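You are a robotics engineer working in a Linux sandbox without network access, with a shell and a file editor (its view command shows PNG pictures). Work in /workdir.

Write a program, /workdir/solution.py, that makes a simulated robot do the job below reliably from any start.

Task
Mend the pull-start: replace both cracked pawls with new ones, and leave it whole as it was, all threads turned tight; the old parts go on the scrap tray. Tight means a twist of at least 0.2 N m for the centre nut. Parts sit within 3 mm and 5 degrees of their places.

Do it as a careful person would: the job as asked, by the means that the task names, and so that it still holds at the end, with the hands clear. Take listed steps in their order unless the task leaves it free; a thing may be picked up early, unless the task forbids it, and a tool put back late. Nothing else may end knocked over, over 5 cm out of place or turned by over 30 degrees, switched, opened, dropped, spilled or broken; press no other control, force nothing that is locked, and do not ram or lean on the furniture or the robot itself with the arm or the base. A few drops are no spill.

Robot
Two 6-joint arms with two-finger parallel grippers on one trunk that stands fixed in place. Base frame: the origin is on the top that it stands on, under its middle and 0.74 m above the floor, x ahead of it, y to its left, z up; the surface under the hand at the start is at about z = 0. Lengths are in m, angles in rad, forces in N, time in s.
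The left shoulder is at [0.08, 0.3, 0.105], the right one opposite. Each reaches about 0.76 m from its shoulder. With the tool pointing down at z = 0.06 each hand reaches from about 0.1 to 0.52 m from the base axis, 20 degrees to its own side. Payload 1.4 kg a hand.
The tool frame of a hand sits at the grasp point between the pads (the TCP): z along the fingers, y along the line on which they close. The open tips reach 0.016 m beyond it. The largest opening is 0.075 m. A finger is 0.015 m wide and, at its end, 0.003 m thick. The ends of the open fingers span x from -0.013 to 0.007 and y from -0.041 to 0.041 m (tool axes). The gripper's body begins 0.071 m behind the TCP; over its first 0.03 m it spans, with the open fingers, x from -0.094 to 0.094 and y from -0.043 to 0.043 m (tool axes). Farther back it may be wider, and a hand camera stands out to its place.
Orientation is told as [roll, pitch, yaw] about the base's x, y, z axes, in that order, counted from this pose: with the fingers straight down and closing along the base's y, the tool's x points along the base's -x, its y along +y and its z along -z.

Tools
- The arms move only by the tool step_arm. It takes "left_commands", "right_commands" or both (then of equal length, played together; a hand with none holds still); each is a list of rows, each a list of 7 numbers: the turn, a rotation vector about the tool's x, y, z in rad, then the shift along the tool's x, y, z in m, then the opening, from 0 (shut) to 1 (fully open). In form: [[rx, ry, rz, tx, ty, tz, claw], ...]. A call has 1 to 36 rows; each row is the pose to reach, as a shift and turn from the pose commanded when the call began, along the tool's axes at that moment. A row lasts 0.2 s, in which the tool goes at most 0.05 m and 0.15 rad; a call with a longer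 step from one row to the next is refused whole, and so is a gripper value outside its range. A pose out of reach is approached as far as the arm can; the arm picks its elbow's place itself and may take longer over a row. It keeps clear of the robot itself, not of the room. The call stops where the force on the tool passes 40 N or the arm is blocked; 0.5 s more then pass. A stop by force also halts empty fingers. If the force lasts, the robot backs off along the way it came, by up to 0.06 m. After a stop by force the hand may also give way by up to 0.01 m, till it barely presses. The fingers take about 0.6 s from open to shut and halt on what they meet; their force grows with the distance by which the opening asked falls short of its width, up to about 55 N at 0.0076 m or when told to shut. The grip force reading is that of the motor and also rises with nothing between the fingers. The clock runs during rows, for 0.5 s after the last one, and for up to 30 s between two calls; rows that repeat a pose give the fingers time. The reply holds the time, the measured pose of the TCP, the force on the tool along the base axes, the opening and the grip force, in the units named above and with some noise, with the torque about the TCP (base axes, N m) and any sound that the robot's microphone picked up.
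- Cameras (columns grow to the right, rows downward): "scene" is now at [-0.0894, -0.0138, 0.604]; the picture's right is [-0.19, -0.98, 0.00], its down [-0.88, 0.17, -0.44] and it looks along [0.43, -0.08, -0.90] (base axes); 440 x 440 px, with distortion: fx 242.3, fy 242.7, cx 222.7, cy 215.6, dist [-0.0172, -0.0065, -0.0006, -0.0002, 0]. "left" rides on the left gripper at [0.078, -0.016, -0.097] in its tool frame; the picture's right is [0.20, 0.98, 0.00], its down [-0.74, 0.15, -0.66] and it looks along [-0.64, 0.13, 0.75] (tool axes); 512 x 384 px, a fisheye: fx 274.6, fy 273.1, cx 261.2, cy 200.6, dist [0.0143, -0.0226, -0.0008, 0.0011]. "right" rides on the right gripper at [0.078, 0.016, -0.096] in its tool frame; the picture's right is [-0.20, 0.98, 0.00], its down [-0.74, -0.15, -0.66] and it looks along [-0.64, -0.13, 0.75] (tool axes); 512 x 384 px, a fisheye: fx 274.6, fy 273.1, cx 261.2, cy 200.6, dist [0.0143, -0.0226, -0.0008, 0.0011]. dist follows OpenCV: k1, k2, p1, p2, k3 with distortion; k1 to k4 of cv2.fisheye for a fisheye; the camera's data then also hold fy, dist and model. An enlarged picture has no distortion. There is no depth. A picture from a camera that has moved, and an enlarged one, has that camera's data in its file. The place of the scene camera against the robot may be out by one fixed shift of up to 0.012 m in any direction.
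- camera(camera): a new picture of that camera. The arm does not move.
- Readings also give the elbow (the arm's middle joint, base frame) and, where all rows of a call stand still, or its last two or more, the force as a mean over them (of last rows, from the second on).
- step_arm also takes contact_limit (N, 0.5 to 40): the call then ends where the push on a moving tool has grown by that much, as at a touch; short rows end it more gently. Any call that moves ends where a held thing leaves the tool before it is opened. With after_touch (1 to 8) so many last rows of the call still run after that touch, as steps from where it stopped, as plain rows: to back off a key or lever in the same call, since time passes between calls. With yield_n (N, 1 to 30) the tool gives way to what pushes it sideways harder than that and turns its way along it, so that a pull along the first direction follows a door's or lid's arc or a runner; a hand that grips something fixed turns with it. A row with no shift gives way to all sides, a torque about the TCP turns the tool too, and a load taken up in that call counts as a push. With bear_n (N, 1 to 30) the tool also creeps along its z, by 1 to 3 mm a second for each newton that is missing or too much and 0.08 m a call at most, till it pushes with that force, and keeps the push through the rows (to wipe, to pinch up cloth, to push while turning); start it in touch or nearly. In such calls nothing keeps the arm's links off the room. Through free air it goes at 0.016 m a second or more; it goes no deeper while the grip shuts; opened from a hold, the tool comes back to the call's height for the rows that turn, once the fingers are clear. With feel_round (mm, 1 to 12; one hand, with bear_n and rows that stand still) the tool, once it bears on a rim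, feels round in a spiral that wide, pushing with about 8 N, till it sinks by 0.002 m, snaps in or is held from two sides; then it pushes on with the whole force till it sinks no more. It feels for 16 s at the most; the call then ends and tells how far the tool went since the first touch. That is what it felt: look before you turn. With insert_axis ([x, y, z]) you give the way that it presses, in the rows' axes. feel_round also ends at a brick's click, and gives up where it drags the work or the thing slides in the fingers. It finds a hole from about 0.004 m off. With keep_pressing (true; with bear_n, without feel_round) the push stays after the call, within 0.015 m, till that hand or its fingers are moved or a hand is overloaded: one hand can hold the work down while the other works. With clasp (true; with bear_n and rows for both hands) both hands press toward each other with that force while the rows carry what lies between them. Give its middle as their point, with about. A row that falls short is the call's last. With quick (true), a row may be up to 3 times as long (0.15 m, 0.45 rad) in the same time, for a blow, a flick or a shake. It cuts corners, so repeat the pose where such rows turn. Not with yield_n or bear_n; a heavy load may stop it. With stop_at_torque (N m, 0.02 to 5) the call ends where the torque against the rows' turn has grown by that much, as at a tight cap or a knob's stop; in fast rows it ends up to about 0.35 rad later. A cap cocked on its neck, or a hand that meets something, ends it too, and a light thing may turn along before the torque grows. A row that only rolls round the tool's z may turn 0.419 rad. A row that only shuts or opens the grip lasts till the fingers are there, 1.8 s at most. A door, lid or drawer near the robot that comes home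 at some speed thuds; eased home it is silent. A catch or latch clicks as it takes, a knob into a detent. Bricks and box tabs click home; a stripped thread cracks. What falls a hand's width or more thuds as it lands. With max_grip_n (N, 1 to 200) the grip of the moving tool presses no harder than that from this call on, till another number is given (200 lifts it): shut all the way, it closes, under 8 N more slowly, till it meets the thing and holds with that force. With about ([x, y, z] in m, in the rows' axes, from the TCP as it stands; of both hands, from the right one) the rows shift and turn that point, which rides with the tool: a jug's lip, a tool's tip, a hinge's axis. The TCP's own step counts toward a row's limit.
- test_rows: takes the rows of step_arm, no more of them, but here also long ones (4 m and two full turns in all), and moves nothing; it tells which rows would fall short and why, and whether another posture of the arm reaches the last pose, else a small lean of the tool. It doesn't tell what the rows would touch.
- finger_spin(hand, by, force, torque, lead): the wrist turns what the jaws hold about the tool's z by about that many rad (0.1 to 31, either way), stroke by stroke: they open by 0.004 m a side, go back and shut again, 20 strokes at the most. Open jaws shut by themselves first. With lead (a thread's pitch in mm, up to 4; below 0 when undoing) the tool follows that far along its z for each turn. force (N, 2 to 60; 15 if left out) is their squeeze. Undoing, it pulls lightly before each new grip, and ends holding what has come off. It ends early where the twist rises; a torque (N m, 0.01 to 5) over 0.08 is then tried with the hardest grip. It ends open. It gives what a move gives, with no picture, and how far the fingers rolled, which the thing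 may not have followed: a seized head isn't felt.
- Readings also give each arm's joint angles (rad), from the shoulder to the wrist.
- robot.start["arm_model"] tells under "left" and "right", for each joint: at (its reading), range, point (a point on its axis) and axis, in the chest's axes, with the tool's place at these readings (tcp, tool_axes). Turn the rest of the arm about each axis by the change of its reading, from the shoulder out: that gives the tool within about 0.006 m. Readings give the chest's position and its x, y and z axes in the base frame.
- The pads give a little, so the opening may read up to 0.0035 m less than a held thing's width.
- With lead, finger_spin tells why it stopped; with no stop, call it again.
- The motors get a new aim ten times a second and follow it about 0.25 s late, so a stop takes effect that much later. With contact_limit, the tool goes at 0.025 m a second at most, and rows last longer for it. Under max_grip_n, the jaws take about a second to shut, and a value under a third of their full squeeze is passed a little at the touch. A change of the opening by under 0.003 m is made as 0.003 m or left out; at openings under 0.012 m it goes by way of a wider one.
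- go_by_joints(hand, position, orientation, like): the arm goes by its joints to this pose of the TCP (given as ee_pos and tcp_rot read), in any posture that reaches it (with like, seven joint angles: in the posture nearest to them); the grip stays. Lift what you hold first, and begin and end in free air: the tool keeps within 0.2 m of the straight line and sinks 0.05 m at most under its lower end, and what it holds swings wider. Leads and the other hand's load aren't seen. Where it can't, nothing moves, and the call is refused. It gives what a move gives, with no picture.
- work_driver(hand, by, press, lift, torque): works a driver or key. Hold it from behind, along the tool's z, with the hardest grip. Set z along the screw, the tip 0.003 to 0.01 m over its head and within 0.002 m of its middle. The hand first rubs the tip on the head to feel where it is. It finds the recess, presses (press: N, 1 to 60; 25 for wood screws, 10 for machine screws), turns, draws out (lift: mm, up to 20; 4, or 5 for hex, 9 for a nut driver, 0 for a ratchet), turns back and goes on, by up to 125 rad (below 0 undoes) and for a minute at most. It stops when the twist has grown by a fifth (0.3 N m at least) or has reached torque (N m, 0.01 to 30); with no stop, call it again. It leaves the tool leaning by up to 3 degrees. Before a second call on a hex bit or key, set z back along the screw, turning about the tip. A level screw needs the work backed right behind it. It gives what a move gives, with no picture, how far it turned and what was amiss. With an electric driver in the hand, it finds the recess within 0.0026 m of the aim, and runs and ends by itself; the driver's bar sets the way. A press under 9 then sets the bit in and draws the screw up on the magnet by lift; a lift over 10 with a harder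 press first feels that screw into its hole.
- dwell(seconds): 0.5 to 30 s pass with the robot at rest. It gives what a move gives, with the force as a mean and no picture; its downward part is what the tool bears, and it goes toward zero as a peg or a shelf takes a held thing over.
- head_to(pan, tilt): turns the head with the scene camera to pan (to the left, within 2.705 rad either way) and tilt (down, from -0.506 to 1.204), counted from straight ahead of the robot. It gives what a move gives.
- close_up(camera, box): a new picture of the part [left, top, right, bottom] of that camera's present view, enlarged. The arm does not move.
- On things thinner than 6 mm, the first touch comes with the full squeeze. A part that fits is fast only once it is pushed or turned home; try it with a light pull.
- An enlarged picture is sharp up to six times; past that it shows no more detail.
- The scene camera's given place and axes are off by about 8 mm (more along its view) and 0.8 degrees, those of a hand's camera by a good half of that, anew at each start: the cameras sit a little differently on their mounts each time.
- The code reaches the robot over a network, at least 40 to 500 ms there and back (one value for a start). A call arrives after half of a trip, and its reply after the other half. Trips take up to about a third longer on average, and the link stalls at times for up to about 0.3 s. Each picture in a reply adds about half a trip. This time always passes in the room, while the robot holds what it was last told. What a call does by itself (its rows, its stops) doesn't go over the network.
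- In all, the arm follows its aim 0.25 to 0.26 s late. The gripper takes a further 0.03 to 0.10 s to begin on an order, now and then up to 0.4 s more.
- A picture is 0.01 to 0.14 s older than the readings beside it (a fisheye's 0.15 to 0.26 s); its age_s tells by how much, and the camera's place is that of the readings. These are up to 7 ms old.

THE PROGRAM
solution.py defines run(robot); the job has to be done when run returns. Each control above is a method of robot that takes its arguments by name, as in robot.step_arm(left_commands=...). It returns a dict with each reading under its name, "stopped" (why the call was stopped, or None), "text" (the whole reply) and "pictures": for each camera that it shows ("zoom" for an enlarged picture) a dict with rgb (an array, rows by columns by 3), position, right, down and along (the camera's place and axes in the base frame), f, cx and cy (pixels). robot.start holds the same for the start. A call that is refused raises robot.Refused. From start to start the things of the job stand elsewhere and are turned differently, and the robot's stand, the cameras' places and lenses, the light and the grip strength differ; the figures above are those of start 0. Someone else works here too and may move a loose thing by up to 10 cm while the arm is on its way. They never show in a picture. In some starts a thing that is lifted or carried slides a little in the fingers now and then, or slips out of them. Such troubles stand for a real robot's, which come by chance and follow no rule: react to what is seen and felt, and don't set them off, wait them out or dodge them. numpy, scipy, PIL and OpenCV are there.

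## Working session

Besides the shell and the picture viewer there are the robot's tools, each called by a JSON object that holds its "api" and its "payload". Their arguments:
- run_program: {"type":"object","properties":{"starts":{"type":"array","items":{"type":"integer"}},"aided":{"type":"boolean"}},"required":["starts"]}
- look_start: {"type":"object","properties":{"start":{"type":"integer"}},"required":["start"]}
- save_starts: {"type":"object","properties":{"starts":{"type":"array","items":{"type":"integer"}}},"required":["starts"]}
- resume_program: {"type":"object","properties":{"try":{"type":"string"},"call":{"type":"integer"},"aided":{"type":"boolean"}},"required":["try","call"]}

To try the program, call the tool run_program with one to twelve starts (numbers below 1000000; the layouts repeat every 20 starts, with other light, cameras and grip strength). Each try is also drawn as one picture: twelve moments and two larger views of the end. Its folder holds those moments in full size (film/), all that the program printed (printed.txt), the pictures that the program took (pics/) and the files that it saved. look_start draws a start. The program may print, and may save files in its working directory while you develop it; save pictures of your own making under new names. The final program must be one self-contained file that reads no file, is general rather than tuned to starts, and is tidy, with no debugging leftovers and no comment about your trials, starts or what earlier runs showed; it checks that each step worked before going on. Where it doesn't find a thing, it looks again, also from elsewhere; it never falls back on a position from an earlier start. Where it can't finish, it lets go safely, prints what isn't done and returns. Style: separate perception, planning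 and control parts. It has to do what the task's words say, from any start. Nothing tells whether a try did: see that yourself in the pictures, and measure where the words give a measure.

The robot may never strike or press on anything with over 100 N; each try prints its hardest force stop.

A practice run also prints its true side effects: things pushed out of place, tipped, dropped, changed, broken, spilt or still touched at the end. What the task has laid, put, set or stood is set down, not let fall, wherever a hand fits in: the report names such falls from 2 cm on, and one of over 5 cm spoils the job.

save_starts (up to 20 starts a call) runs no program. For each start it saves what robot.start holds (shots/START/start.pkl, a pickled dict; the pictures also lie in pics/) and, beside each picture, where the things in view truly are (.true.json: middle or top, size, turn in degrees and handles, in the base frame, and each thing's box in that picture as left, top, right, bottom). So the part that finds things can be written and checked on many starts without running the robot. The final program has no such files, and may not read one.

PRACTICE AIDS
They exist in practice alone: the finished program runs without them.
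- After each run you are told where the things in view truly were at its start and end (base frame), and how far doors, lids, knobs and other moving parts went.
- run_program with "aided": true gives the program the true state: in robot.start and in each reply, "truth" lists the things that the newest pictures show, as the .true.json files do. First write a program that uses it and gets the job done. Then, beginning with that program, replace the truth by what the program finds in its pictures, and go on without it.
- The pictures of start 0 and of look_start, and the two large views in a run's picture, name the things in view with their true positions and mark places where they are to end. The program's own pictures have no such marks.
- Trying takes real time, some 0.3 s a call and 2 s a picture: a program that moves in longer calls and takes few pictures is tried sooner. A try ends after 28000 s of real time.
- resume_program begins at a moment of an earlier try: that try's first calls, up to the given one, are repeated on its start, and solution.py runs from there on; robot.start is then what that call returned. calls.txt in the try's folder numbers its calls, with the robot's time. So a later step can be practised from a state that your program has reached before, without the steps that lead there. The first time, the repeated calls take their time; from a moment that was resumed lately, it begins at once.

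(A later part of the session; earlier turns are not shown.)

View /tmp/a.png

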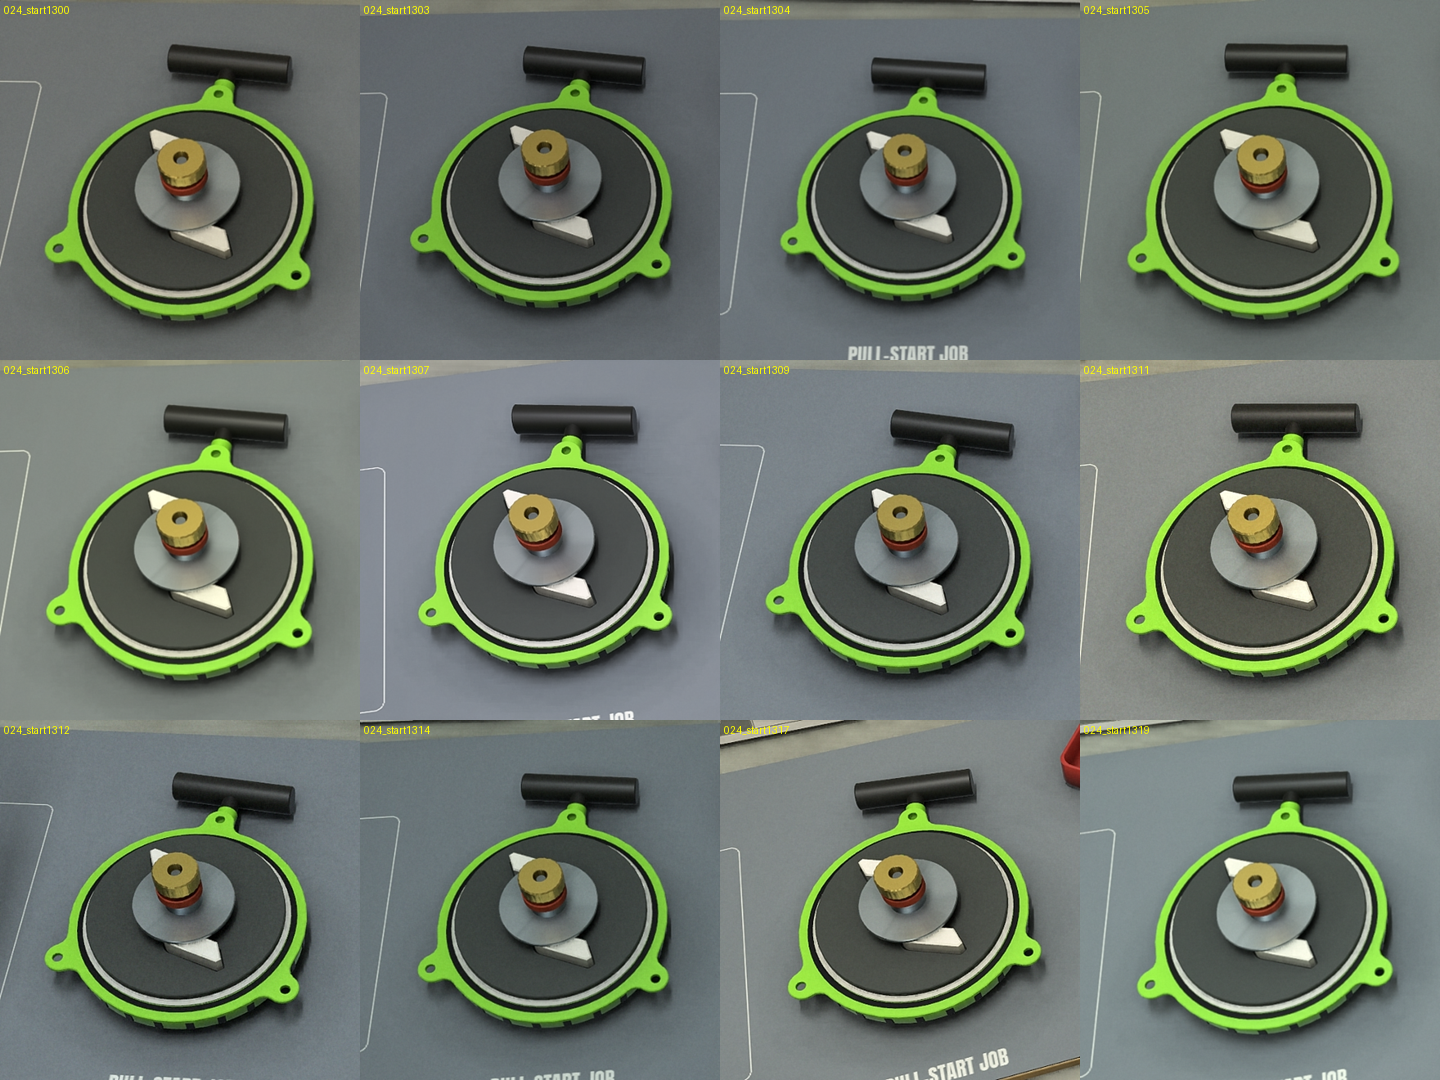

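View /workdir/runs/024_start1304/film.png

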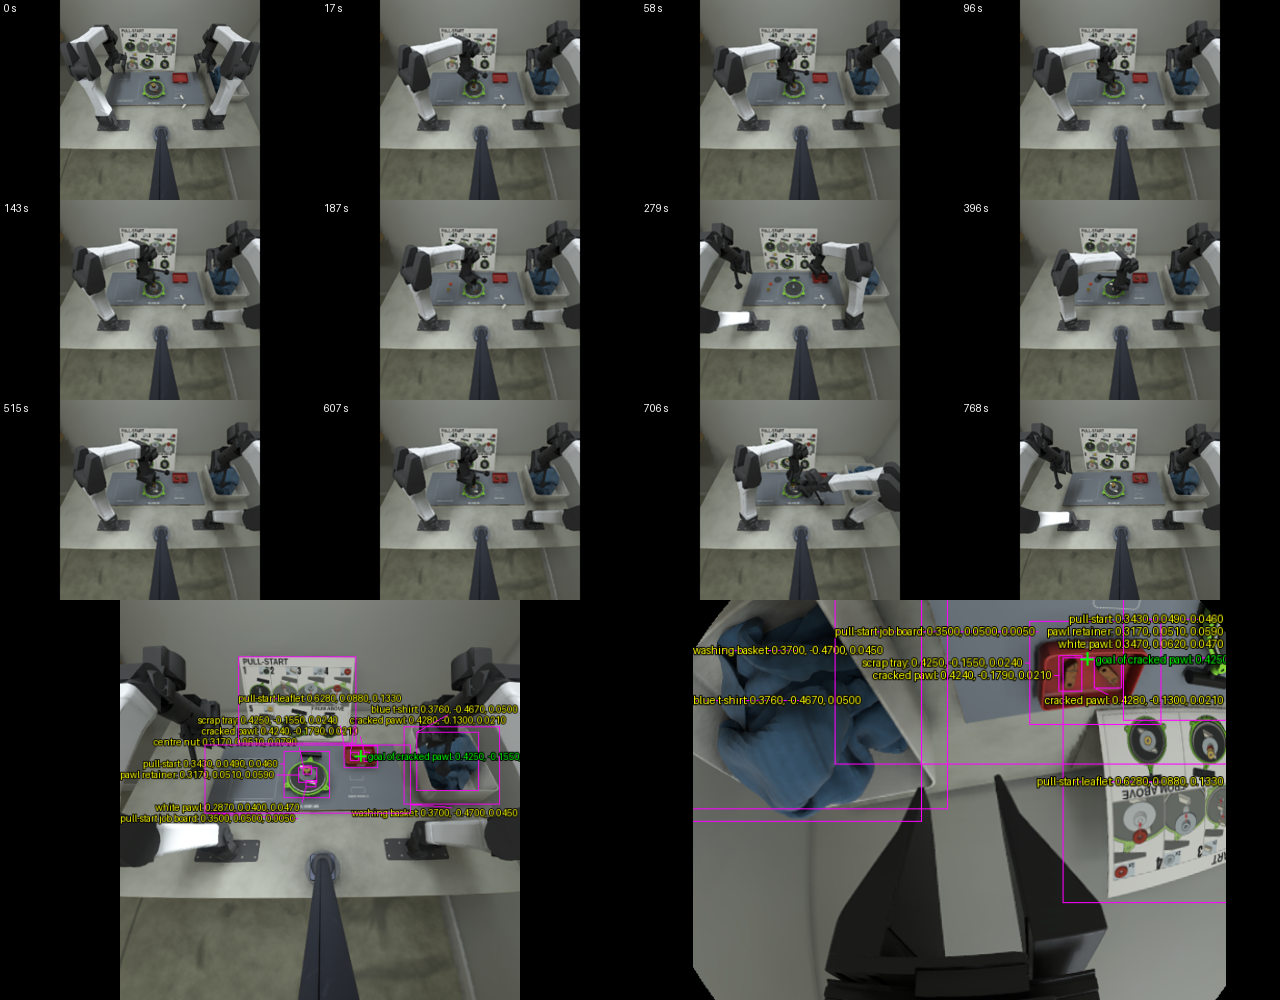

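{"api": "run_program", "payload": {"starts": [5401,5402,5408,5410,5413,5415,5416,5418,77723,77732,77737,77744]}}

```text
start 5401: the program ran to its end; ended at 679 s after 413 calls; force stops 0; side effects: none; picture: runs/025_start5401/film.png
truly, at the start (base frame, m): white pawl middle [0.191, -0.127, 0.017], turned 5.0 degrees; white pawl middle [0.272, -0.137, 0.017], turned -106.0 degrees; pawl retainer middle [0.265, 0.1, 0.059], turned -90.0 degrees; centre nut middle [0.265, 0.1, 0.079], turned -90.0 degrees; cracked pawl middle [0.236, 0.086, 0.047], turned -105.0 degrees; cracked pawl middle [0.294, 0.114, 0.047], turned 75.0 degrees; scrap tray middle [0.383, -0.112, 0.024], turned 178.0 degrees; blue t-shirt middle [0.326, -0.417, 0.05], its own corners (two of the hem, then the upper outer ends) [[0.369, -0.318, 0.006], [0.35, -0.35, 0.005], [0.286, -0.32, 0.034], [0.301, -0.32, 0.008]], the middle of its top edge [0.305, -0.475, 0.082], 12% lying open; washing basket middle [0.32, -0.42, 0.045], turned 0.0 degrees; pull-start job board middle [0.3, 0.1, 0.005], turned -90.0 degrees; pull-start middle [0.291, 0.1, 0.046], turned -90.0 degrees; pull-start leaflet middle [0.586, 0.114, 0.133], turned -91.0 degrees
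truly, at the end (base frame, m): white pawl middle [0.239, 0.092, 0.047], turned -114.0 degrees; white pawl middle [0.3, 0.11, 0.047], turned 66.0 degrees; pawl retainer middle [0.269, 0.101, 0.059], turned -99.0 degrees; friction washer middle [0.269, 0.101, 0.068], turned -97.0 degrees; centre nut middle [0.269, 0.101, 0.079], turned -55.0 degrees; cracked pawl middle [0.356, -0.112, 0.021], turned -137.0 degrees; cracked pawl middle [0.406, -0.115, 0.021], turned 133.0 degrees; scrap tray middle [0.383, -0.112, 0.024], turned 178.0 degrees; blue t-shirt middle [0.326, -0.417, 0.05], its own corners (two of the hem, then the upper outer ends) [[0.369, -0.318, 0.006], [0.35, -0.35, 0.005], [0.286, -0.32, 0.034], [0.301, -0.32, 0.008]], the middle of its top edge [0.305, -0.475, 0.082], 12% lying open; washing basket middle [0.32, -0.42, 0.045], turned 0.0 degrees; pull-start middle [0.295, 0.097, 0.046], turned -99.0 degrees; pull-start job board middle [0.3, 0.1, 0.005], turned -90.0 degrees; pull-start leaflet middle [0.586, 0.114, 0.133], turned -91.0 degrees
Both pawls are replaced and the nut is tight.

start 5402: the program ran to its end; ended at 724 s after 391 calls; force stops 0; side effects: none; picture: runs/025_start5402/film.png
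truly, at the start (base frame, m): white pawl middle [0.16, -0.026, 0.017], turned -49.0 degrees; white pawl middle [0.166, -0.073, 0.017], turned 176.0 degrees; pawl retainer middle [0.265, 0.15, 0.059], turned -90.0 degrees; friction washer middle [0.265, 0.15, 0.068], turned -90.0 degrees; centre nut middle [0.265, 0.15, 0.079], turned -90.0 degrees; cracked pawl middle [0.236, 0.136, 0.047], turned -105.0 degrees; cracked pawl middle [0.294, 0.164, 0.047], turned 75.0 degrees; scrap tray middle [0.382, -0.046, 0.024], turned 45.0 degrees; blue t-shirt middle [0.326, -0.367, 0.05], its own corners (two of the hem, then the upper outer ends) [[0.369, -0.268, 0.006], [0.35, -0.3, 0.005], [0.286, -0.27, 0.034], [0.301, -0.27, 0.008]], the middle of its top edge [0.304, -0.426, 0.082], 12% lying open; washing basket middle [0.32, -0.37, 0.045], turned 0.0 degrees; pull-start job board middle [0.3, 0.15, 0.005], turned -90.0 degrees; pull-start middle [0.291, 0.15, 0.046], turned -90.0 degrees; pull-start leaflet middle [0.584, 0.147, 0.133], turned -92.0 degrees
truly, at the end (base frame, m): white pawl middle [0.3, 0.16, 0.047], turned 64.0 degrees; white pawl middle [0.238, 0.143, 0.047], turned -116.0 degrees; pawl retainer middle [0.269, 0.152, 0.059], turned -100.0 degrees; friction washer middle [0.269, 0.151, 0.068], turned -100.0 degrees; centre nut middle [0.269, 0.151, 0.079], turned 159.0 degrees; cracked pawl middle [0.399, -0.028, 0.021], turned -135.0 degrees; cracked pawl middle [0.364, -0.061, 0.021], turned -46.0 degrees; scrap tray middle [0.382, -0.046, 0.024], turned 45.0 degrees; blue t-shirt middle [0.326, -0.367, 0.05], its own corners (two of the hem, then the upper outer ends) [[0.369, -0.268, 0.006], [0.35, -0.3, 0.005], [0.286, -0.27, 0.034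], [0.301, -0.27, 0.008]], the middle of its top edge [0.304, -0.425, 0.082], 12% lying open; washing basket middle [0.32, -0.37, 0.045], turned 0.0 degrees; pull-start middle [0.295, 0.147, 0.046], turned -101.0 degrees; pull-start job board middle [0.3, 0.15, 0.005], turned -90.0 degrees; pull-start leaflet middle [0.584, 0.147, 0.133], turned -92.0 degrees
Both pawls are replaced and the nut is tight.

start 5408: the program ran to its end; ended at 652 s after 435 calls; force stops 0; side effects: none; picture: runs/025_start5408/film.png
truly, at the start (base frame, m): white pawl middle [0.148, -0.127, 0.017], turned -46.0 degrees; white pawl middle [0.238, -0.058, 0.017], turned 12.0 degrees; pawl retainer middle [0.265, 0.1, 0.059], turned -90.0 degrees; centre nut middle [0.265, 0.1, 0.079], turned -90.0 degrees; cracked pawl middle [0.236, 0.086, 0.047], turned -105.0 degrees; cracked pawl middle [0.294, 0.114, 0.047], turned 75.0 degrees; scrap tray middle [0.363, -0.094, 0.024], turned 142.0 degrees; blue t-shirt middle [0.326, -0.417, 0.05], its own corners (two of the hem, then the upper outer ends) [[0.369, -0.318, 0.006], [0.35, -0.35, 0.005], [0.286, -0.32, 0.034], [0.301, -0.32, 0.008]], the middle of its top edge [0.305, -0.475, 0.082], 12% lying open; washing basket middle [0.32, -0.42, 0.045], turned 0.0 degrees; pull-start job board middle [0.3, 0.1, 0.005], turned -90.0 degrees; pull-start middle [0.291, 0.1, 0.046], turned -90.0 degrees; pull-start leaflet middle [0.577, 0.066, 0.133], turned -90.0 degrees
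truly, at the end (base frame, m): white pawl middle [0.236, 0.091, 0.047], turned -112.0 degrees; white pawl middle [0.297, 0.112, 0.047], turned 68.0 degrees; pawl retainer middle [0.266, 0.101, 0.059], turned -95.0 degrees; friction washer middle [0.266, 0.102, 0.068], turned -96.0 degrees; centre nut middle [0.267, 0.101, 0.079], turned -51.0 degrees; cracked pawl middle [0.344, -0.078, 0.021], turned -38.0 degrees; cracked pawl middle [0.382, -0.108, 0.021], turned 142.0 degrees; scrap tray middle [0.363, -0.094, 0.024], turned 142.0 degrees; blue t-shirt middle [0.326, -0.417, 0.05], its own corners (two of the hem, then the upper outer ends) [[0.369, -0.318, 0.006], [0.35, -0.35, 0.005], [0.286, -0.32, 0.034], [0.301, -0.32, 0.008]], the middle of its top edge [0.305, -0.475, 0.082], 12% lying open; washing basket middle [0.32, -0.42, 0.045], turned 0.0 degrees; pull-start middle [0.292, 0.098, 0.046], turned -97.0 degrees; pull-start job board middle [0.3, 0.1, 0.005], turned -90.0 degrees; pull-start leaflet middle [0.577, 0.066, 0.133], turned -90.0 degrees
Both pawls are replaced and the nut is tight.

start 5410: the program ran to its end; ended at 615 s after 421 calls; force stops 0; side effects: none; picture: runs/025_start5410/film.png
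truly, at the start (base frame, m): white pawl middle [0.219, -0.137, 0.017], turned -40.0 degrees; white pawl middle [0.274, -0.063, 0.017], turned -105.0 degrees; pawl retainer middle [0.265, 0.1, 0.059], turned -90.0 degrees; friction washer middle [0.265, 0.1, 0.068], turned -90.0 degrees; centre nut middle [0.265, 0.1, 0.079], turned -90.0 degrees; cracked pawl middle [0.236, 0.086, 0.047], turned -105.0 degrees; cracked pawl middle [0.294, 0.114, 0.047], turned 75.0 degrees; scrap tray middle [0.366, -0.099, 0.024], turned 103.0 degrees; blue t-shirt middle [0.326, -0.417, 0.05], its own corners (two of the hem, then the upper outer ends) [[0.369, -0.318, 0.006], [0.35, -0.35, 0.005], [0.286, -0.32, 0.034], [0.301, -0.32, 0.008]], the middle of its top edge [0.305, -0.475, 0.082], 12% lying open; washing basket middle [0.32, -0.42, 0.045], turned 0.0 degrees; pull-start job board middle [0.3, 0.1, 0.005], turned -90.0 degrees; pull-start middle [0.291, 0.1, 0.046], turned -90.0 degrees; pull-start leaflet middle [0.577, 0.037, 0.133], turned -91.0 degrees
truly, at the end (base frame, m): white pawl middle [0.301, 0.108, 0.047], turned 68.0 degrees; white pawl middle [0.24, 0.089, 0.047], turned -113.0 degrees; pawl retainer middle [0.27, 0.099, 0.059], turned -98.0 degrees; friction washer middle [0.271, 0.098, 0.068], turned -100.0 degrees; centre nut middle [0.271, 0.098, 0.079], turned -55.0 degrees; cracked pawl middle [0.369, -0.122, 0.021], turned -166.0 degrees; cracked pawl middle [0.36, -0.079, 0.021], turned -167.0 degrees; scrap tray middle [0.366, -0.099, 0.024], turned 103.0 degrees; blue t-shirt middle [0.326, -0.417, 0.05], its own corners (two of the hem, then the upper outer ends) [[0.369, -0.318, 0.006], [0.35, -0.35, 0.005], [0.286, -0.32, 0.034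], [0.301, -0.32, 0.008]], the middle of its top edge [0.305, -0.475, 0.082], 12% lying open; washing basket middle [0.32, -0.42, 0.045], turned 0.0 degrees; pull-start middle [0.296, 0.095, 0.046], turned -98.0 degrees; pull-start job board middle [0.3, 0.1, 0.005], turned -90.0 degrees; pull-start leaflet middle [0.577, 0.037, 0.133], turned -91.0 degrees
Both pawls are replaced and the nut is tight.

start 5413: the program ran to its end; ended at 576 s after 393 calls; force stops 0; side effects: none; picture: runs/025_start5413/film.png
truly, at the start (base frame, m): white pawl middle [0.171, -0.062, 0.017], turned -46.0 degrees; white pawl middle [0.25, -0.099, 0.017], turned -43.0 degrees; pawl retainer middle [0.265, 0.1, 0.059], turned -90.0 degrees; centre nut middle [0.265, 0.1, 0.079], turned -90.0 degrees; cracked pawl middle [0.236, 0.086, 0.047], turned -105.0 degrees; cracked pawl middle [0.294, 0.114, 0.047], turned 75.0 degrees; scrap tray middle [0.375, -0.105, 0.024], turned -90.0 degrees; blue t-shirt middle [0.326, -0.417, 0.05], its own corners (two of the hem, then the upper outer ends) [[0.369, -0.318, 0.006], [0.35, -0.35, 0.005], [0.286, -0.32, 0.034], [0.301, -0.32, 0.008]], the middle of its top edge [0.305, -0.475, 0.082], 12% lying open; washing basket middle [0.32, -0.42, 0.045], turned 0.0 degrees; pull-start job board middle [0.3, 0.1, 0.005], turned -90.0 degrees; pull-start middle [0.291, 0.1, 0.046], turned -90.0 degrees; pull-start leaflet middle [0.582, 0.059, 0.133], turned -92.0 degrees
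truly, at the end (base frame, m): white pawl middle [0.238, 0.091, 0.047], turned -113.0 degrees; white pawl middle [0.299, 0.111, 0.047], turned 67.0 degrees; pawl retainer middle [0.268, 0.1, 0.059], turned -90.0 degrees; friction washer middle [0.268, 0.1, 0.068], turned -97.0 degrees; centre nut middle [0.268, 0.101, 0.079], turned -53.0 degrees; cracked pawl middle [0.374, -0.079, 0.021], turned -135.0 degrees; cracked pawl middle [0.371, -0.129, 0.021], turned 135.0 degrees; scrap tray middle [0.375, -0.105, 0.024], turned -90.0 degrees; blue t-shirt middle [0.326, -0.417, 0.05], its own corners (two of the hem, then the upper outer ends) [[0.369, -0.318, 0.006], [0.35, -0.35, 0.005], [0.286, -0.32, 0.034], [0.301, -0.32, 0.008]], the middle of its top edge [0.305, -0.475, 0.082], 12% lying open; washing basket middle [0.32, -0.42, 0.045], turned 0.0 degrees; pull-start middle [0.294, 0.097, 0.046], turned -98.0 degrees; pull-start job board middle [0.3, 0.1, 0.005], turned -90.0 degrees; pull-start leaflet middle [0.582, 0.059, 0.133], turned -92.0 degrees
Both pawls are replaced and the nut is tight.

start 5415: the program ran to its end; ended at 714 s after 369 calls; force stops 0; side effects: none; picture: runs/025_start5415/film.png
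truly, at the start (base frame, m): white pawl middle [0.207, -0.126, 0.017], turned -168.0 degrees; white pawl middle [0.121, -0.033, 0.006], turned -63.0 degrees; pawl retainer middle [0.265, 0.1, 0.059], turned -90.0 degrees; centre nut middle [0.265, 0.1, 0.079], turned -90.0 degrees; cracked pawl middle [0.236, 0.086, 0.047], turned -105.0 degrees; cracked pawl middle [0.294, 0.114, 0.047], turned 75.0 degrees; scrap tray middle [0.325, -0.104, 0.024], turned 152.0 degrees; blue t-shirt middle [0.326, -0.417, 0.05], its own corners (two of the hem, then the upper outer ends) [[0.369, -0.318, 0.006], [0.35, -0.35, 0.005], [0.286, -0.32, 0.034], [0.301, -0.32, 0.008]], the middle of its top edge [0.305, -0.475, 0.082], 12% lying open; washing basket middle [0.32, -0.42, 0.045], turned 0.0 degrees; pull-start job board middle [0.3, 0.1, 0.005], turned -90.0 degrees; pull-start middle [0.291, 0.1, 0.046], turned -90.0 degrees; pull-start leaflet middle [0.576, 0.114, 0.133], turned -89.0 degrees
truly, at the end (base frame, m): white pawl middle [0.294, 0.113, 0.047], turned 75.0 degrees; white pawl middle [0.236, 0.085, 0.047], turned -105.0 degrees; pawl retainer middle [0.265, 0.099, 0.059], turned -84.0 degrees; friction washer middle [0.265, 0.099, 0.068], turned -88.0 degrees; centre nut middle [0.208, 0.24, 0.018], turned 46.0 degrees; cracked pawl middle [0.301, -0.092, 0.021], turned -73.0 degrees; cracked pawl middle [0.347, -0.113, 0.021], turned 108.0 degrees; scrap tray middle [0.325, -0.104, 0.024], turned 152.0 degrees; blue t-shirt middle [0.326, -0.417, 0.05], its own corners (two of the hem, then the upper outer ends) [[0.369, -0.318, 0.006], [0.35, -0.35, 0.005], [0.286, -0.32, 0.034], [0.301, -0.32, 0.008]], the middle of its top edge [0.305, -0.475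, 0.082], 12% lying open; washing basket middle [0.32, -0.42, 0.045], turned 0.0 degrees; pull-start middle [0.291, 0.099, 0.046], turned -90.0 degrees; pull-start job board middle [0.3, 0.1, 0.005], turned -90.0 degrees; pull-start leaflet middle [0.576, 0.114, 0.133], turned -89.0 degrees
The nut slipped out of the left hand.
Could not start the nut: after several tries, a thing is not to be seen.
Not done: start the nut; run the nut down; tighten the nut.

start 5416: the program ran to its end; ended at 826 s after 469 calls; force stops 0; side effects: none; picture: runs/025_start5416/film.png
truly, at the start (base frame, m): white pawl middle [0.204, -0.075, 0.017], turned 26.0 degrees; white pawl middle [0.062, -0.088, 0.006], turned -65.0 degrees; pawl retainer middle [0.265, 0.1, 0.059], turned -90.0 degrees; centre nut middle [0.265, 0.1, 0.079], turned -90.0 degrees; cracked pawl middle [0.236, 0.086, 0.047], turned -105.0 degrees; cracked pawl middle [0.294, 0.114, 0.047], turned 75.0 degrees; scrap tray middle [0.375, -0.105, 0.024], turned -90.0 degrees; blue t-shirt middle [0.326, -0.417, 0.05], its own corners (two of the hem, then the upper outer ends) [[0.369, -0.318, 0.006], [0.35, -0.35, 0.005], [0.286, -0.32, 0.034], [0.301, -0.32, 0.008]], the middle of its top edge [0.305, -0.475, 0.082], 12% lying open; washing basket middle [0.32, -0.42, 0.045], turned 0.0 degrees; pull-start job board middle [0.3, 0.1, 0.005], turned -90.0 degrees; pull-start middle [0.291, 0.1, 0.046], turned -90.0 degrees; pull-start leaflet middle [0.575, 0.069, 0.133], turned -88.0 degrees
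truly, at the end (base frame, m): white pawl middle [0.301, 0.109, 0.047], turned 66.0 degrees; white pawl middle [0.24, 0.091, 0.047], turned -115.0 degrees; pawl retainer middle [0.271, 0.1, 0.059], turned -99.0 degrees; friction washer middle [0.271, 0.1, 0.068], turned -99.0 degrees; centre nut middle [0.27, 0.1, 0.079], turned -180.0 degrees; cracked pawl middle [0.375, -0.079, 0.021], turned -135.0 degrees; cracked pawl middle [0.371, -0.13, 0.021], turned 135.0 degrees; scrap tray middle [0.375, -0.105, 0.024], turned -90.0 degrees; blue t-shirt middle [0.326, -0.417, 0.05], its own corners (two of the hem, then the upper outer ends) [[0.369, -0.318, 0.006], [0.35, -0.35, 0.005], [0.286, -0.32, 0.034], [0.301, -0.32, 0.008]], the middle of its top edge [0.305, -0.475, 0.082], 12% lying open; washing basket middle [0.32, -0.42, 0.045], turned 0.0 degrees; pull-start middle [0.296, 0.096, 0.046], turned -99.0 degrees; pull-start job board middle [0.3, 0.1, 0.005], turned -90.0 degrees; pull-start leaflet middle [0.575, 0.069, 0.133], turned -88.0 degrees
Both pawls are replaced and the nut is tight.

start 5418: the program ran to its end; ended at 675 s after 379 calls; force stops 0; side effects: none; picture: runs/025_start5418/film.png
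truly, at the start (base frame, m): white pawl middle [0.178, -0.033, 0.017], turned 178.0 degrees; white pawl middle [0.169, 0.004, 0.017], turned -160.0 degrees; pawl retainer middle [0.265, 0.15, 0.059], turned -90.0 degrees; centre nut middle [0.265, 0.15, 0.079], turned -90.0 degrees; cracked pawl middle [0.236, 0.136, 0.047], turned -105.0 degrees; cracked pawl middle [0.294, 0.164, 0.047], turned 75.0 degrees; scrap tray middle [0.335, -0.066, 0.024], turned -111.0 degrees; blue t-shirt middle [0.326, -0.367, 0.05], its own corners (two of the hem, then the upper outer ends) [[0.369, -0.268, 0.006], [0.35, -0.3, 0.005], [0.286, -0.27, 0.035], [0.301, -0.27, 0.008]], the middle of its top edge [0.304, -0.426, 0.082], 12% lying open; washing basket middle [0.32, -0.37, 0.045], turned 0.0 degrees; pull-start job board middle [0.3, 0.15, 0.005], turned -90.0 degrees; pull-start middle [0.291, 0.15, 0.046], turned -90.0 degrees; pull-start leaflet middle [0.58, 0.15, 0.133], turned -90.0 degrees
truly, at the end (base frame, m): white pawl middle [0.237, 0.143, 0.047], turned -117.0 degrees; white pawl middle [0.299, 0.159, 0.047], turned 64.0 degrees; pawl retainer middle [0.269, 0.151, 0.059], turned -101.0 degrees; friction washer middle [0.269, 0.151, 0.068], turned -101.0 degrees; centre nut middle [0.268, 0.15, 0.079], turned -64.0 degrees; cracked pawl middle [0.346, -0.046, 0.021], turned -67.0 degrees; cracked pawl middle [0.324, -0.09, 0.021], turned 113.0 degrees; scrap tray middle [0.335, -0.066, 0.024], turned -112.0 degrees; blue t-shirt middle [0.326, -0.367, 0.05], its own corners (two of the hem, then the upper outer ends) [[0.369, -0.268, 0.006], [0.35, -0.3, 0.005], [0.286, -0.27, 0.034], [0.301, -0.27, 0.008]], the middle of its top edge [0.305, -0.426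, 0.082], 12% lying open; washing basket middle [0.32, -0.37, 0.045], turned 0.0 degrees; pull-start middle [0.294, 0.145, 0.046], turned -101.0 degrees; pull-start job board middle [0.3, 0.15, 0.005], turned -90.0 degrees; pull-start leaflet middle [0.58, 0.15, 0.133], turned -90.0 degrees
Both pawls are replaced and the nut is tight.

start 77723: the program ran to its end; ended at 643 s after 409 calls; force stops 0; side effects: none; picture: runs/025_start77723/film.png
truly, at the start (base frame, m): white pawl middle [0.308, -0.179, 0.017], turned -21.0 degrees; white pawl middle [0.211, -0.153, 0.017], turned 78.0 degrees; pawl retainer middle [0.315, 0.05, 0.059], turned -90.0 degrees; centre nut middle [0.315, 0.05, 0.079], turned -90.0 degrees; cracked pawl middle [0.286, 0.036, 0.047], turned -105.0 degrees; cracked pawl middle [0.344, 0.064, 0.047], turned 75.0 degrees; scrap tray middle [0.411, -0.147, 0.024], turned 95.0 degrees; blue t-shirt middle [0.376, -0.467, 0.05], its own corners (two of the hem, then the upper outer ends) [[0.419, -0.368, 0.006], [0.4, -0.4, 0.005], [0.336, -0.37, 0.034], [0.351, -0.37, 0.008]], the middle of its top edge [0.355, -0.525, 0.082], 12% lying open; washing basket middle [0.37, -0.47, 0.045], turned 0.0 degrees; pull-start middle [0.341, 0.05, 0.046], turned -90.0 degrees; pull-start job board middle [0.35, 0.05, 0.005], turned -90.0 degrees; pull-start leaflet middle [0.638, 0.019, 0.133], turned -90.0 degrees
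truly, at the end (base frame, m): white pawl middle [0.351, 0.058, 0.047], turned 66.0 degrees; white pawl middle [0.29, 0.04, 0.047], turned -114.0 degrees; pawl retainer middle [0.321, 0.049, 0.059], turned -98.0 degrees; friction washer middle [0.32, 0.048, 0.068], turned -33.0 degrees; centre nut middle [0.321, 0.049, 0.079], turned -61.0 degrees; cracked pawl middle [0.415, -0.17, 0.021], turned -175.0 degrees; cracked pawl middle [0.41, -0.122, 0.021], turned -39.0 degrees; scrap tray middle [0.411, -0.147, 0.024], turned 95.0 degrees; blue t-shirt middle [0.376, -0.467, 0.05], its own corners (two of the hem, then the upper outer ends) [[0.419, -0.368, 0.006], [0.4, -0.4, 0.005], [0.336, -0.37, 0.034], [0.351, -0.37, 0.008]], the middle of its top edge [0.355, -0.525, 0.082], 12% lying open; washing basket middle [0.37, -0.47, 0.045], turned 0.0 degrees; pull-start middle [0.346, 0.045, 0.046], turned -99.0 degrees; pull-start job board middle [0.35, 0.05, 0.005], turned -90.0 degrees; pull-start leaflet middle [0.638, 0.019, 0.133], turned -90.0 degrees
The washer slipped out of the left hand.
Both pawls are replaced and the nut is tight.

start 77732: the program ran to its end; ended at 637 s after 422 calls; force stops 0; side effects: none; picture: runs/025_start77732/film.png
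truly, at the start (base frame, m): white pawl middle [0.221, -0.083, 0.017], turned 48.0 degrees; white pawl middle [0.325, -0.046, 0.017], turned 97.0 degrees; pawl retainer middle [0.315, 0.15, 0.059], turned -90.0 degrees; friction washer middle [0.315, 0.15, 0.068], turned -90.0 degrees; centre nut middle [0.315, 0.15, 0.079], turned -90.0 degrees; cracked pawl middle [0.286, 0.136, 0.047], turned -105.0 degrees; cracked pawl middle [0.344, 0.164, 0.047], turned 75.0 degrees; scrap tray middle [0.425, -0.055, 0.024], turned -90.0 degrees; blue t-shirt middle [0.376, -0.367, 0.049], its own corners (two of the hem, then the upper outer ends) [[0.419, -0.268, 0.006], [0.4, -0.3, 0.005], [0.336, -0.27, 0.035], [0.351, -0.27, 0.008]], the middle of its top edge [0.354, -0.426, 0.082], 12% lying open; washing basket middle [0.37, -0.37, 0.045], turned 0.0 degrees; pull-start middle [0.341, 0.15, 0.046], turned -90.0 degrees; pull-start job board middle [0.35, 0.15, 0.005], turned -90.0 degrees; pull-start leaflet middle [0.633, 0.134, 0.133], turned -92.0 degrees
truly, at the end (base frame, m): white pawl middle [0.351, 0.158, 0.047], turned 66.0 degrees; white pawl middle [0.291, 0.14, 0.047], turned -114.0 degrees; pawl retainer middle [0.321, 0.149, 0.059], turned -99.0 degrees; friction washer middle [0.321, 0.149, 0.068], turned -91.0 degrees; centre nut middle [0.321, 0.149, 0.079], turned 161.0 degrees; cracked pawl middle [0.427, -0.031, 0.021], turned -45.0 degrees; cracked pawl middle [0.425, -0.08, 0.021], turned 135.0 degrees; scrap tray middle [0.425, -0.055, 0.024], turned -90.0 degrees; blue t-shirt middle [0.376, -0.367, 0.05], its own corners (two of the hem, then the upper outer ends) [[0.419, -0.268, 0.006], [0.4, -0.3, 0.005], [0.336, -0.27, 0.034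], [0.351, -0.27, 0.008]], the middle of its top edge [0.354, -0.426, 0.082], 12% lying open; washing basket middle [0.37, -0.37, 0.045], turned 0.0 degrees; pull-start middle [0.347, 0.145, 0.046], turned -99.0 degrees; pull-start job board middle [0.35, 0.15, 0.005], turned -90.0 degrees; pull-start leaflet middle [0.633, 0.134, 0.133], turned -92.0 degrees
Both pawls are replaced and the nut is tight.

start 77737: the program ran to its end; ended at 1098 s after 576 calls; force stops 0; side effects: none; picture: runs/025_start77737/film.png
truly, at the start (base frame, m): white pawl middle [0.117, -0.009, 0.006], turned 71.0 degrees; white pawl middle [0.212, -0.189, 0.017], turned 65.0 degrees; pawl retainer middle [0.315, 0.05, 0.059], turned -90.0 degrees; friction washer middle [0.315, 0.05, 0.068], turned -90.0 degrees; centre nut middle [0.315, 0.05, 0.079], turned -90.0 degrees; cracked pawl middle [0.286, 0.036, 0.047], turned -105.0 degrees; cracked pawl middle [0.344, 0.064, 0.047], turned 75.0 degrees; scrap tray middle [0.439, -0.14, 0.024], turned -37.0 degrees; blue t-shirt middle [0.376, -0.467, 0.05], its own corners (two of the hem, then the upper outer ends) [[0.419, -0.368, 0.006], [0.4, -0.4, 0.005], [0.336, -0.37, 0.034], [0.351, -0.37, 0.008]], the middle of its top edge [0.355, -0.525, 0.082], 12% lying open; washing basket middle [0.37, -0.47, 0.045], turned 0.0 degrees; pull-start middle [0.341, 0.05, 0.046], turned -90.0 degrees; pull-start job board middle [0.35, 0.05, 0.005], turned -90.0 degrees; pull-start leaflet middle [0.634, 0.05, 0.133], turned -91.0 degrees
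truly, at the end (base frame, m): white pawl middle [0.287, 0.04, 0.047], turned -112.0 degrees; white pawl middle [0.347, 0.061, 0.047], turned 68.0 degrees; pawl retainer middle [0.317, 0.05, 0.059], turned -96.0 degrees; friction washer middle [0.317, 0.051, 0.068], turned -90.0 degrees; centre nut middle [0.317, 0.05, 0.079], turned -77.0 degrees; cracked pawl middle [0.457, -0.155, 0.021], turned -173.0 degrees; cracked pawl middle [0.421, -0.127, 0.021], turned -83.0 degrees; scrap tray middle [0.439, -0.14, 0.024], turned -37.0 degrees; blue t-shirt middle [0.376, -0.467, 0.05], its own corners (two of the hem, then the upper outer ends) [[0.419, -0.368, 0.006], [0.4, -0.4, 0.005], [0.336, -0.37, 0.034], [0.351, -0.37, 0.008]], the middle of its top edge [0.355, -0.525, 0.082], 12% lying open; washing basket middle [0.37, -0.47, 0.045], turned 0.0 degrees; pull-start middle [0.343, 0.047, 0.046], turned -97.0 degrees; pull-start job board middle [0.35, 0.05, 0.005], turned -90.0 degrees; pull-start leaflet middle [0.634, 0.05, 0.133], turned -91.0 degrees
Both pawls are replaced and the nut is tight.

start 77744: the program ran to its end; ended at 768 s after 428 calls; force stops 0; side effects: none; picture: runs/025_start77744/film.png
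truly, at the start (base frame, m): white pawl middle [0.184, -0.156, 0.012], turned -42.0 degrees; white pawl middle [0.25, -0.149, 0.017], turned 24.0 degrees; pawl retainer middle [0.315, 0.05, 0.059], turned -90.0 degrees; friction washer middle [0.315, 0.05, 0.068], turned -90.0 degrees; centre nut middle [0.315, 0.05, 0.079], turned -90.0 degrees; cracked pawl middle [0.286, 0.036, 0.047], turned -105.0 degrees; cracked pawl middle [0.344, 0.064, 0.047], turned 75.0 degrees; scrap tray middle [0.425, -0.155, 0.024], turned -90.0 degrees; blue t-shirt middle [0.376, -0.467, 0.05], its own corners (two of the hem, then the upper outer ends) [[0.419, -0.368, 0.006], [0.4, -0.4, 0.005], [0.336, -0.37, 0.034], [0.351, -0.37, 0.008]], the middle of its top edge [0.355, -0.525, 0.082], 12% lying open; washing basket middle [0.37, -0.47, 0.045], turned 0.0 degrees; pull-start middle [0.341, 0.05, 0.046], turned -90.0 degrees; pull-start job board middle [0.35, 0.05, 0.005], turned -90.0 degrees; pull-start leaflet middle [0.628, 0.088, 0.133], turned -92.0 degrees
truly, at the end (base frame, m): white pawl middle [0.289, 0.04, 0.047], turned -113.0 degrees; white pawl middle [0.349, 0.06, 0.047], turned 67.0 degrees; pawl retainer middle [0.319, 0.05, 0.059], turned -98.0 degrees; friction washer middle [0.319, 0.05, 0.068], turned -98.0 degrees; centre nut middle [0.319, 0.05, 0.079], turned -53.0 degrees; cracked pawl middle [0.424, -0.179, 0.021], turned -179.0 degrees; cracked pawl middle [0.43, -0.129, 0.021], turned 45.0 degrees; scrap tray middle [0.425, -0.155, 0.024], turned -90.0 degrees; blue t-shirt middle [0.376, -0.467, 0.05], its own corners (two of the hem, then the upper outer ends) [[0.419, -0.368, 0.006], [0.4, -0.4, 0.005], [0.336, -0.37, 0.034], [0.351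, -0.37, 0.008]], the middle of its top edge [0.355, -0.525, 0.082], 12% lying open; washing basket middle [0.37, -0.47, 0.045], turned 0.0 degrees; pull-start middle [0.345, 0.047, 0.046], turned -98.0 degrees; pull-start job board middle [0.35, 0.05, 0.005], turned -90.0 degrees; pull-start leaflet middle [0.628, 0.088, 0.133], turned -92.0 degrees
Both pawls are replaced and the nut is tight.
```

```bash
cd /workdir/runs/025_start5415; awk '$1>275 {printf "%s:%s:%s ", $1,int($2),substr($4,1,2)}' calls.txt; echo; python3 - <<'EOF'
from PIL import Image, ImageDraw
import glob,os
fs=sorted(glob.glob('pics/*.png'))[-48:]
print(os.path.basename(fs[0]))
im=Image.new('RGB',(1600,1200))
for i,f in enumerate(fs):
    p=Image.open(f).convert('RGB').resize((200,200)); ImageDraw.Draw(p).text((4,4),os.path.basename(f),fill=(255,255,0)); im.paste(p,(i%8*200,i//8*200))
im.save('/tmp/a.png')
EOF
sed -n '1,/^class Head/p' /workdir/src/50_eyes.py
```

```text
276:494:ca 277:494:cl 278:494:ca 279:495:cl 280:495:cl 281:500:st 282:500:ca 283:501:cl 284:517:st 285:518:ca 286:518:cl 287:520:st 288:522:st 289:526:st 290:528:st 291:530:st 292:532:st 293:534:st 294:535:st 295:538:st 296:540:st 297:541:st 298:544:st 299:546:st 300:547:st 301:550:st 302:552:st 303:554:st 304:556:st 305:558:st 306:560:st 307:563:st 308:565:st 309:566:st 310:569:st 311:571:st 312:573:st 313:576:st 314:578:st 315:579:st 316:581:st 317:583:st 318:585:st 319:585:ca 320:585:cl 321:600:st 322:600:ca 323:600:cl 324:601:ca 325:601:cl 326:601:cl 327:606:st 328:606:ca 329:606:cl 330:621:st 331:621:ca 332:621:cl 333:623:st 334:625:st 335:626:st 336:627:st 337:628:st 338:630:st 339:632:st 340:632:ca 341:632:cl 342:645:st 343:645:ca 344:646:cl 345:660:st 346:660:ca 347:661:cl 348:662:st 349:663:st 350:665:st 351:670:st 352:671:ca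 353:671:cl 354:686:st 355:687:ca 356:687:cl 357:687:ca 358:687:cl 359:688:cl 360:692:st 361:693:ca 362:693:cl 363:706:st 364:707:ca 365:707:cl 366:708:st 367:709:st 368:711:st 369:714:st 
298_left.png


# ---------------------------------------------------------------------------------------------
# Perception: looking with the head and with the hands
# ---------------------------------------------------------------------------------------------

SURE = 0.6                         # the share of an outline that has to agree with the picture
CLEAR = 0.9                        # a share that leaves no doubt about which way up a thing lies
LEANING = 8 * DEG                  # a thing that is tilted less is taken to lie level


def askew(first, second):
    return tilt_of(inverse(first) @ second) > 1.5 * LEANING


def blobs(mask, least):
    """The pixels (column, row) of each connected patch, the largest first."""
    labels, count = ndimage.label(mask)
    sizes = np.bincount(labels.ravel(), minlength=count + 1)
    order = [n for n in np.argsort(-sizes) if n and sizes[n] >= least]
    return [np.argwhere(labels == n)[:, ::-1] for n in order[:12]]


def is_green(view):
    r, g, b = np.moveaxis(view.rgb, -1, 0)
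    return (g - b > 0.3 * g) & (g - r > 0.12 * g) & (g > 25)


def at_height(view, pose, point, height):
    """The pose, slid along the line of sight till a point that rides with it is at this height."""
    return shift(*(view.on_level(view.pixels(point), height) - point)) @ pose


def grounded(view, bench, kind, guess):
    """The guess, slid along the line of sight till it rests on something."""
    middle = kind.outline.middle
    pixel, point = view.pixels(middle, guess), carry(guess, middle)
    if kind.name in LOOSE_ON_STUD:
        higher = view.on_level(pixel, LOOSE_ON_STUD[kind.name][2, 3] + middle[2])
        if bench.on_stud(higher):
            return flat(*(higher - middle))
    for _ in range(4):
        pose = bench.resting(kind, point, yaw_of(guess))
        centre = carry(pose, middle)
        point = np.r_[point[:2] + (view.on_level(pixel, centre[2]) - centre)[:2], centre[2]]
    return pose


def touching(view, bench, kind, pose):
    """A tumbled thing's pose, slid along the line of sight till it first comes to a floor."""
    height = Rim.height
    for _ in range(3):
        pose = at_height(view, pose, lowest_corner(kind, pose), height)
        height = bench.floor(carry(pose, kind.core))[0]
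    return pose


def fit_resting(view, kind, guess, hidden):
    """The fit of a thing that lies about as guessed."""
    tilt = 3 if tilt_of(guess) > LEANING else 0.2
    spin = 10 if kind.outline.period else 0.1
    height = 0.3 if view.pose[2, 3] > 0.4 else 3       # from afar a thing's size says little about its height
    return kind.outline.match(view, guess, spread([tilt, tilt, spin], [5, 5, height]), hidden=hidden)


def fit_tumbled(view, kind, guess, hidden):
    """The fit of a thing that lies about there in any attitude, told as upright as its kind allows."""
    fit, middle = kind.wire.find(view, guess, hidden), kind.outline.middle
    alike = [fit.pose @ turned_about(middle, ALONG * roll) for roll in np.arange(0, 6, kind.same_after)]
    pose = min(alike, key=tilt_of)
    if not kind.outline.period:
        pose = shift(*pose[:3, 3]) @ turn_between(UP, pose[:3, 2])
    note("   tumbled", kind.name, round(fit.support, 2), round(tilt_of(fit.pose) / DEG), carry(fit.pose, middle) / MM)  # DEV
    record("wire", name=kind.name, guess=guess, pose=fit.pose, support=fit.support)  # DEV
    return fit._replace(pose=pose)


class Camera:
    """Takes whole and enlarged pictures."""

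    def __init__(self, robot, name):
        self.robot, self.name = robot, name
        self.whole = View(robot.start["pictures"][name])

    def take(self):
        self.whole = View(self.robot.camera(camera=self.name)["pictures"][self.name])
        return self.whole

    def enlarge(self, point, radius):
        """A close-up round a point of the last whole picture."""
        size = self.whole.size
        half = np.clip(radius / MM * self.whole.pixels_per_mm(shift(*point)), size[0] / 12, size[1] / 2 - 1)
        middle = np.clip(self.whole.pixels(np.array(point)), half, size - half)
        box = [int(value) for value in np.r_[middle - half, middle + half]]
        view = View(self.robot.close_up(camera=self.name, box=box)["pictures"]["zoom"])
        view.pose = self.whole.pose @ inverse(self.whole.told_pose) @ view.told_pose
        record("view", name=self.name, view=pack(view))  # DEV
        return view

    def hidden(self):
        return None

    def scan(self, bench, kind, tiles, radius, known):
        """Yields the poses of things of a kind within the tiles, but the known ones.

        Those that lie level come first, then the tumbled ones in the order of their likeness.
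        """
        hidden, terrain, glimpses, known = self.hidden(), bench.terrain(2 * MM), [], list(known)

        def is_new(pose):
            core = pose @ shift(*kind.core)
            return (all(apart(core, other @ shift(*kind.core)) > 0.012 for other in known)
                    and terrain.under(core[None, :3, 3]) < 0.1)

        def examine(fitter, view, guess):
            rough = fitter(view, kind, guess, hidden) if is_new(guess) else Fit()
            if rough.support < 0.7 * SURE:
                return Fit()
            close = self.enlarge(guess[:3, 3], kind.outline.radius + 0.02)
            guess = guess if fitter is fit_resting else rough.pose
            fit = fitter(close, kind, guess, hidden)
            note("scan", self.name, kind.name, fitter.__name__, dm(to_twist(fit.pose)), round(fit.support, 2))  # DEV
            return fit if fitter is fit_resting else fit._replace(pose=touching(close, bench, kind, fit.pose))

        def resting():
            for tile in tiles:
                view = self.whole if kind is TRAY else self.enlarge(tile[:3, 3], radius + 0.02)
                for guess in kind.outline.search(view, tile, radius, hidden):
                    above = at_height(view, guess, guess[:3, 3], REEL_TOP)
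                    glimpses.append((view, grounded(view, bench, kind, above)))
                    yield examine(fit_resting, *glimpses[-1])

        def tumbled():
            fits = []
            for glimpse in glimpses if kind.wire else []:
                fits.append(examine(fit_tumbled, *glimpse))
                if fits[-1].support > CLEAR:
                    yield fits.pop()
            yield from sorted((fit for fit in fits if fit.support > kind.wire.sure), key=lambda fit: -fit.support)

        for fit in chain(resting(), tumbled()):
            if fit.support > SURE and is_new(fit.pose):
                known.append(fit.pose)
                yield fit.pose


class Head(Camera):
```

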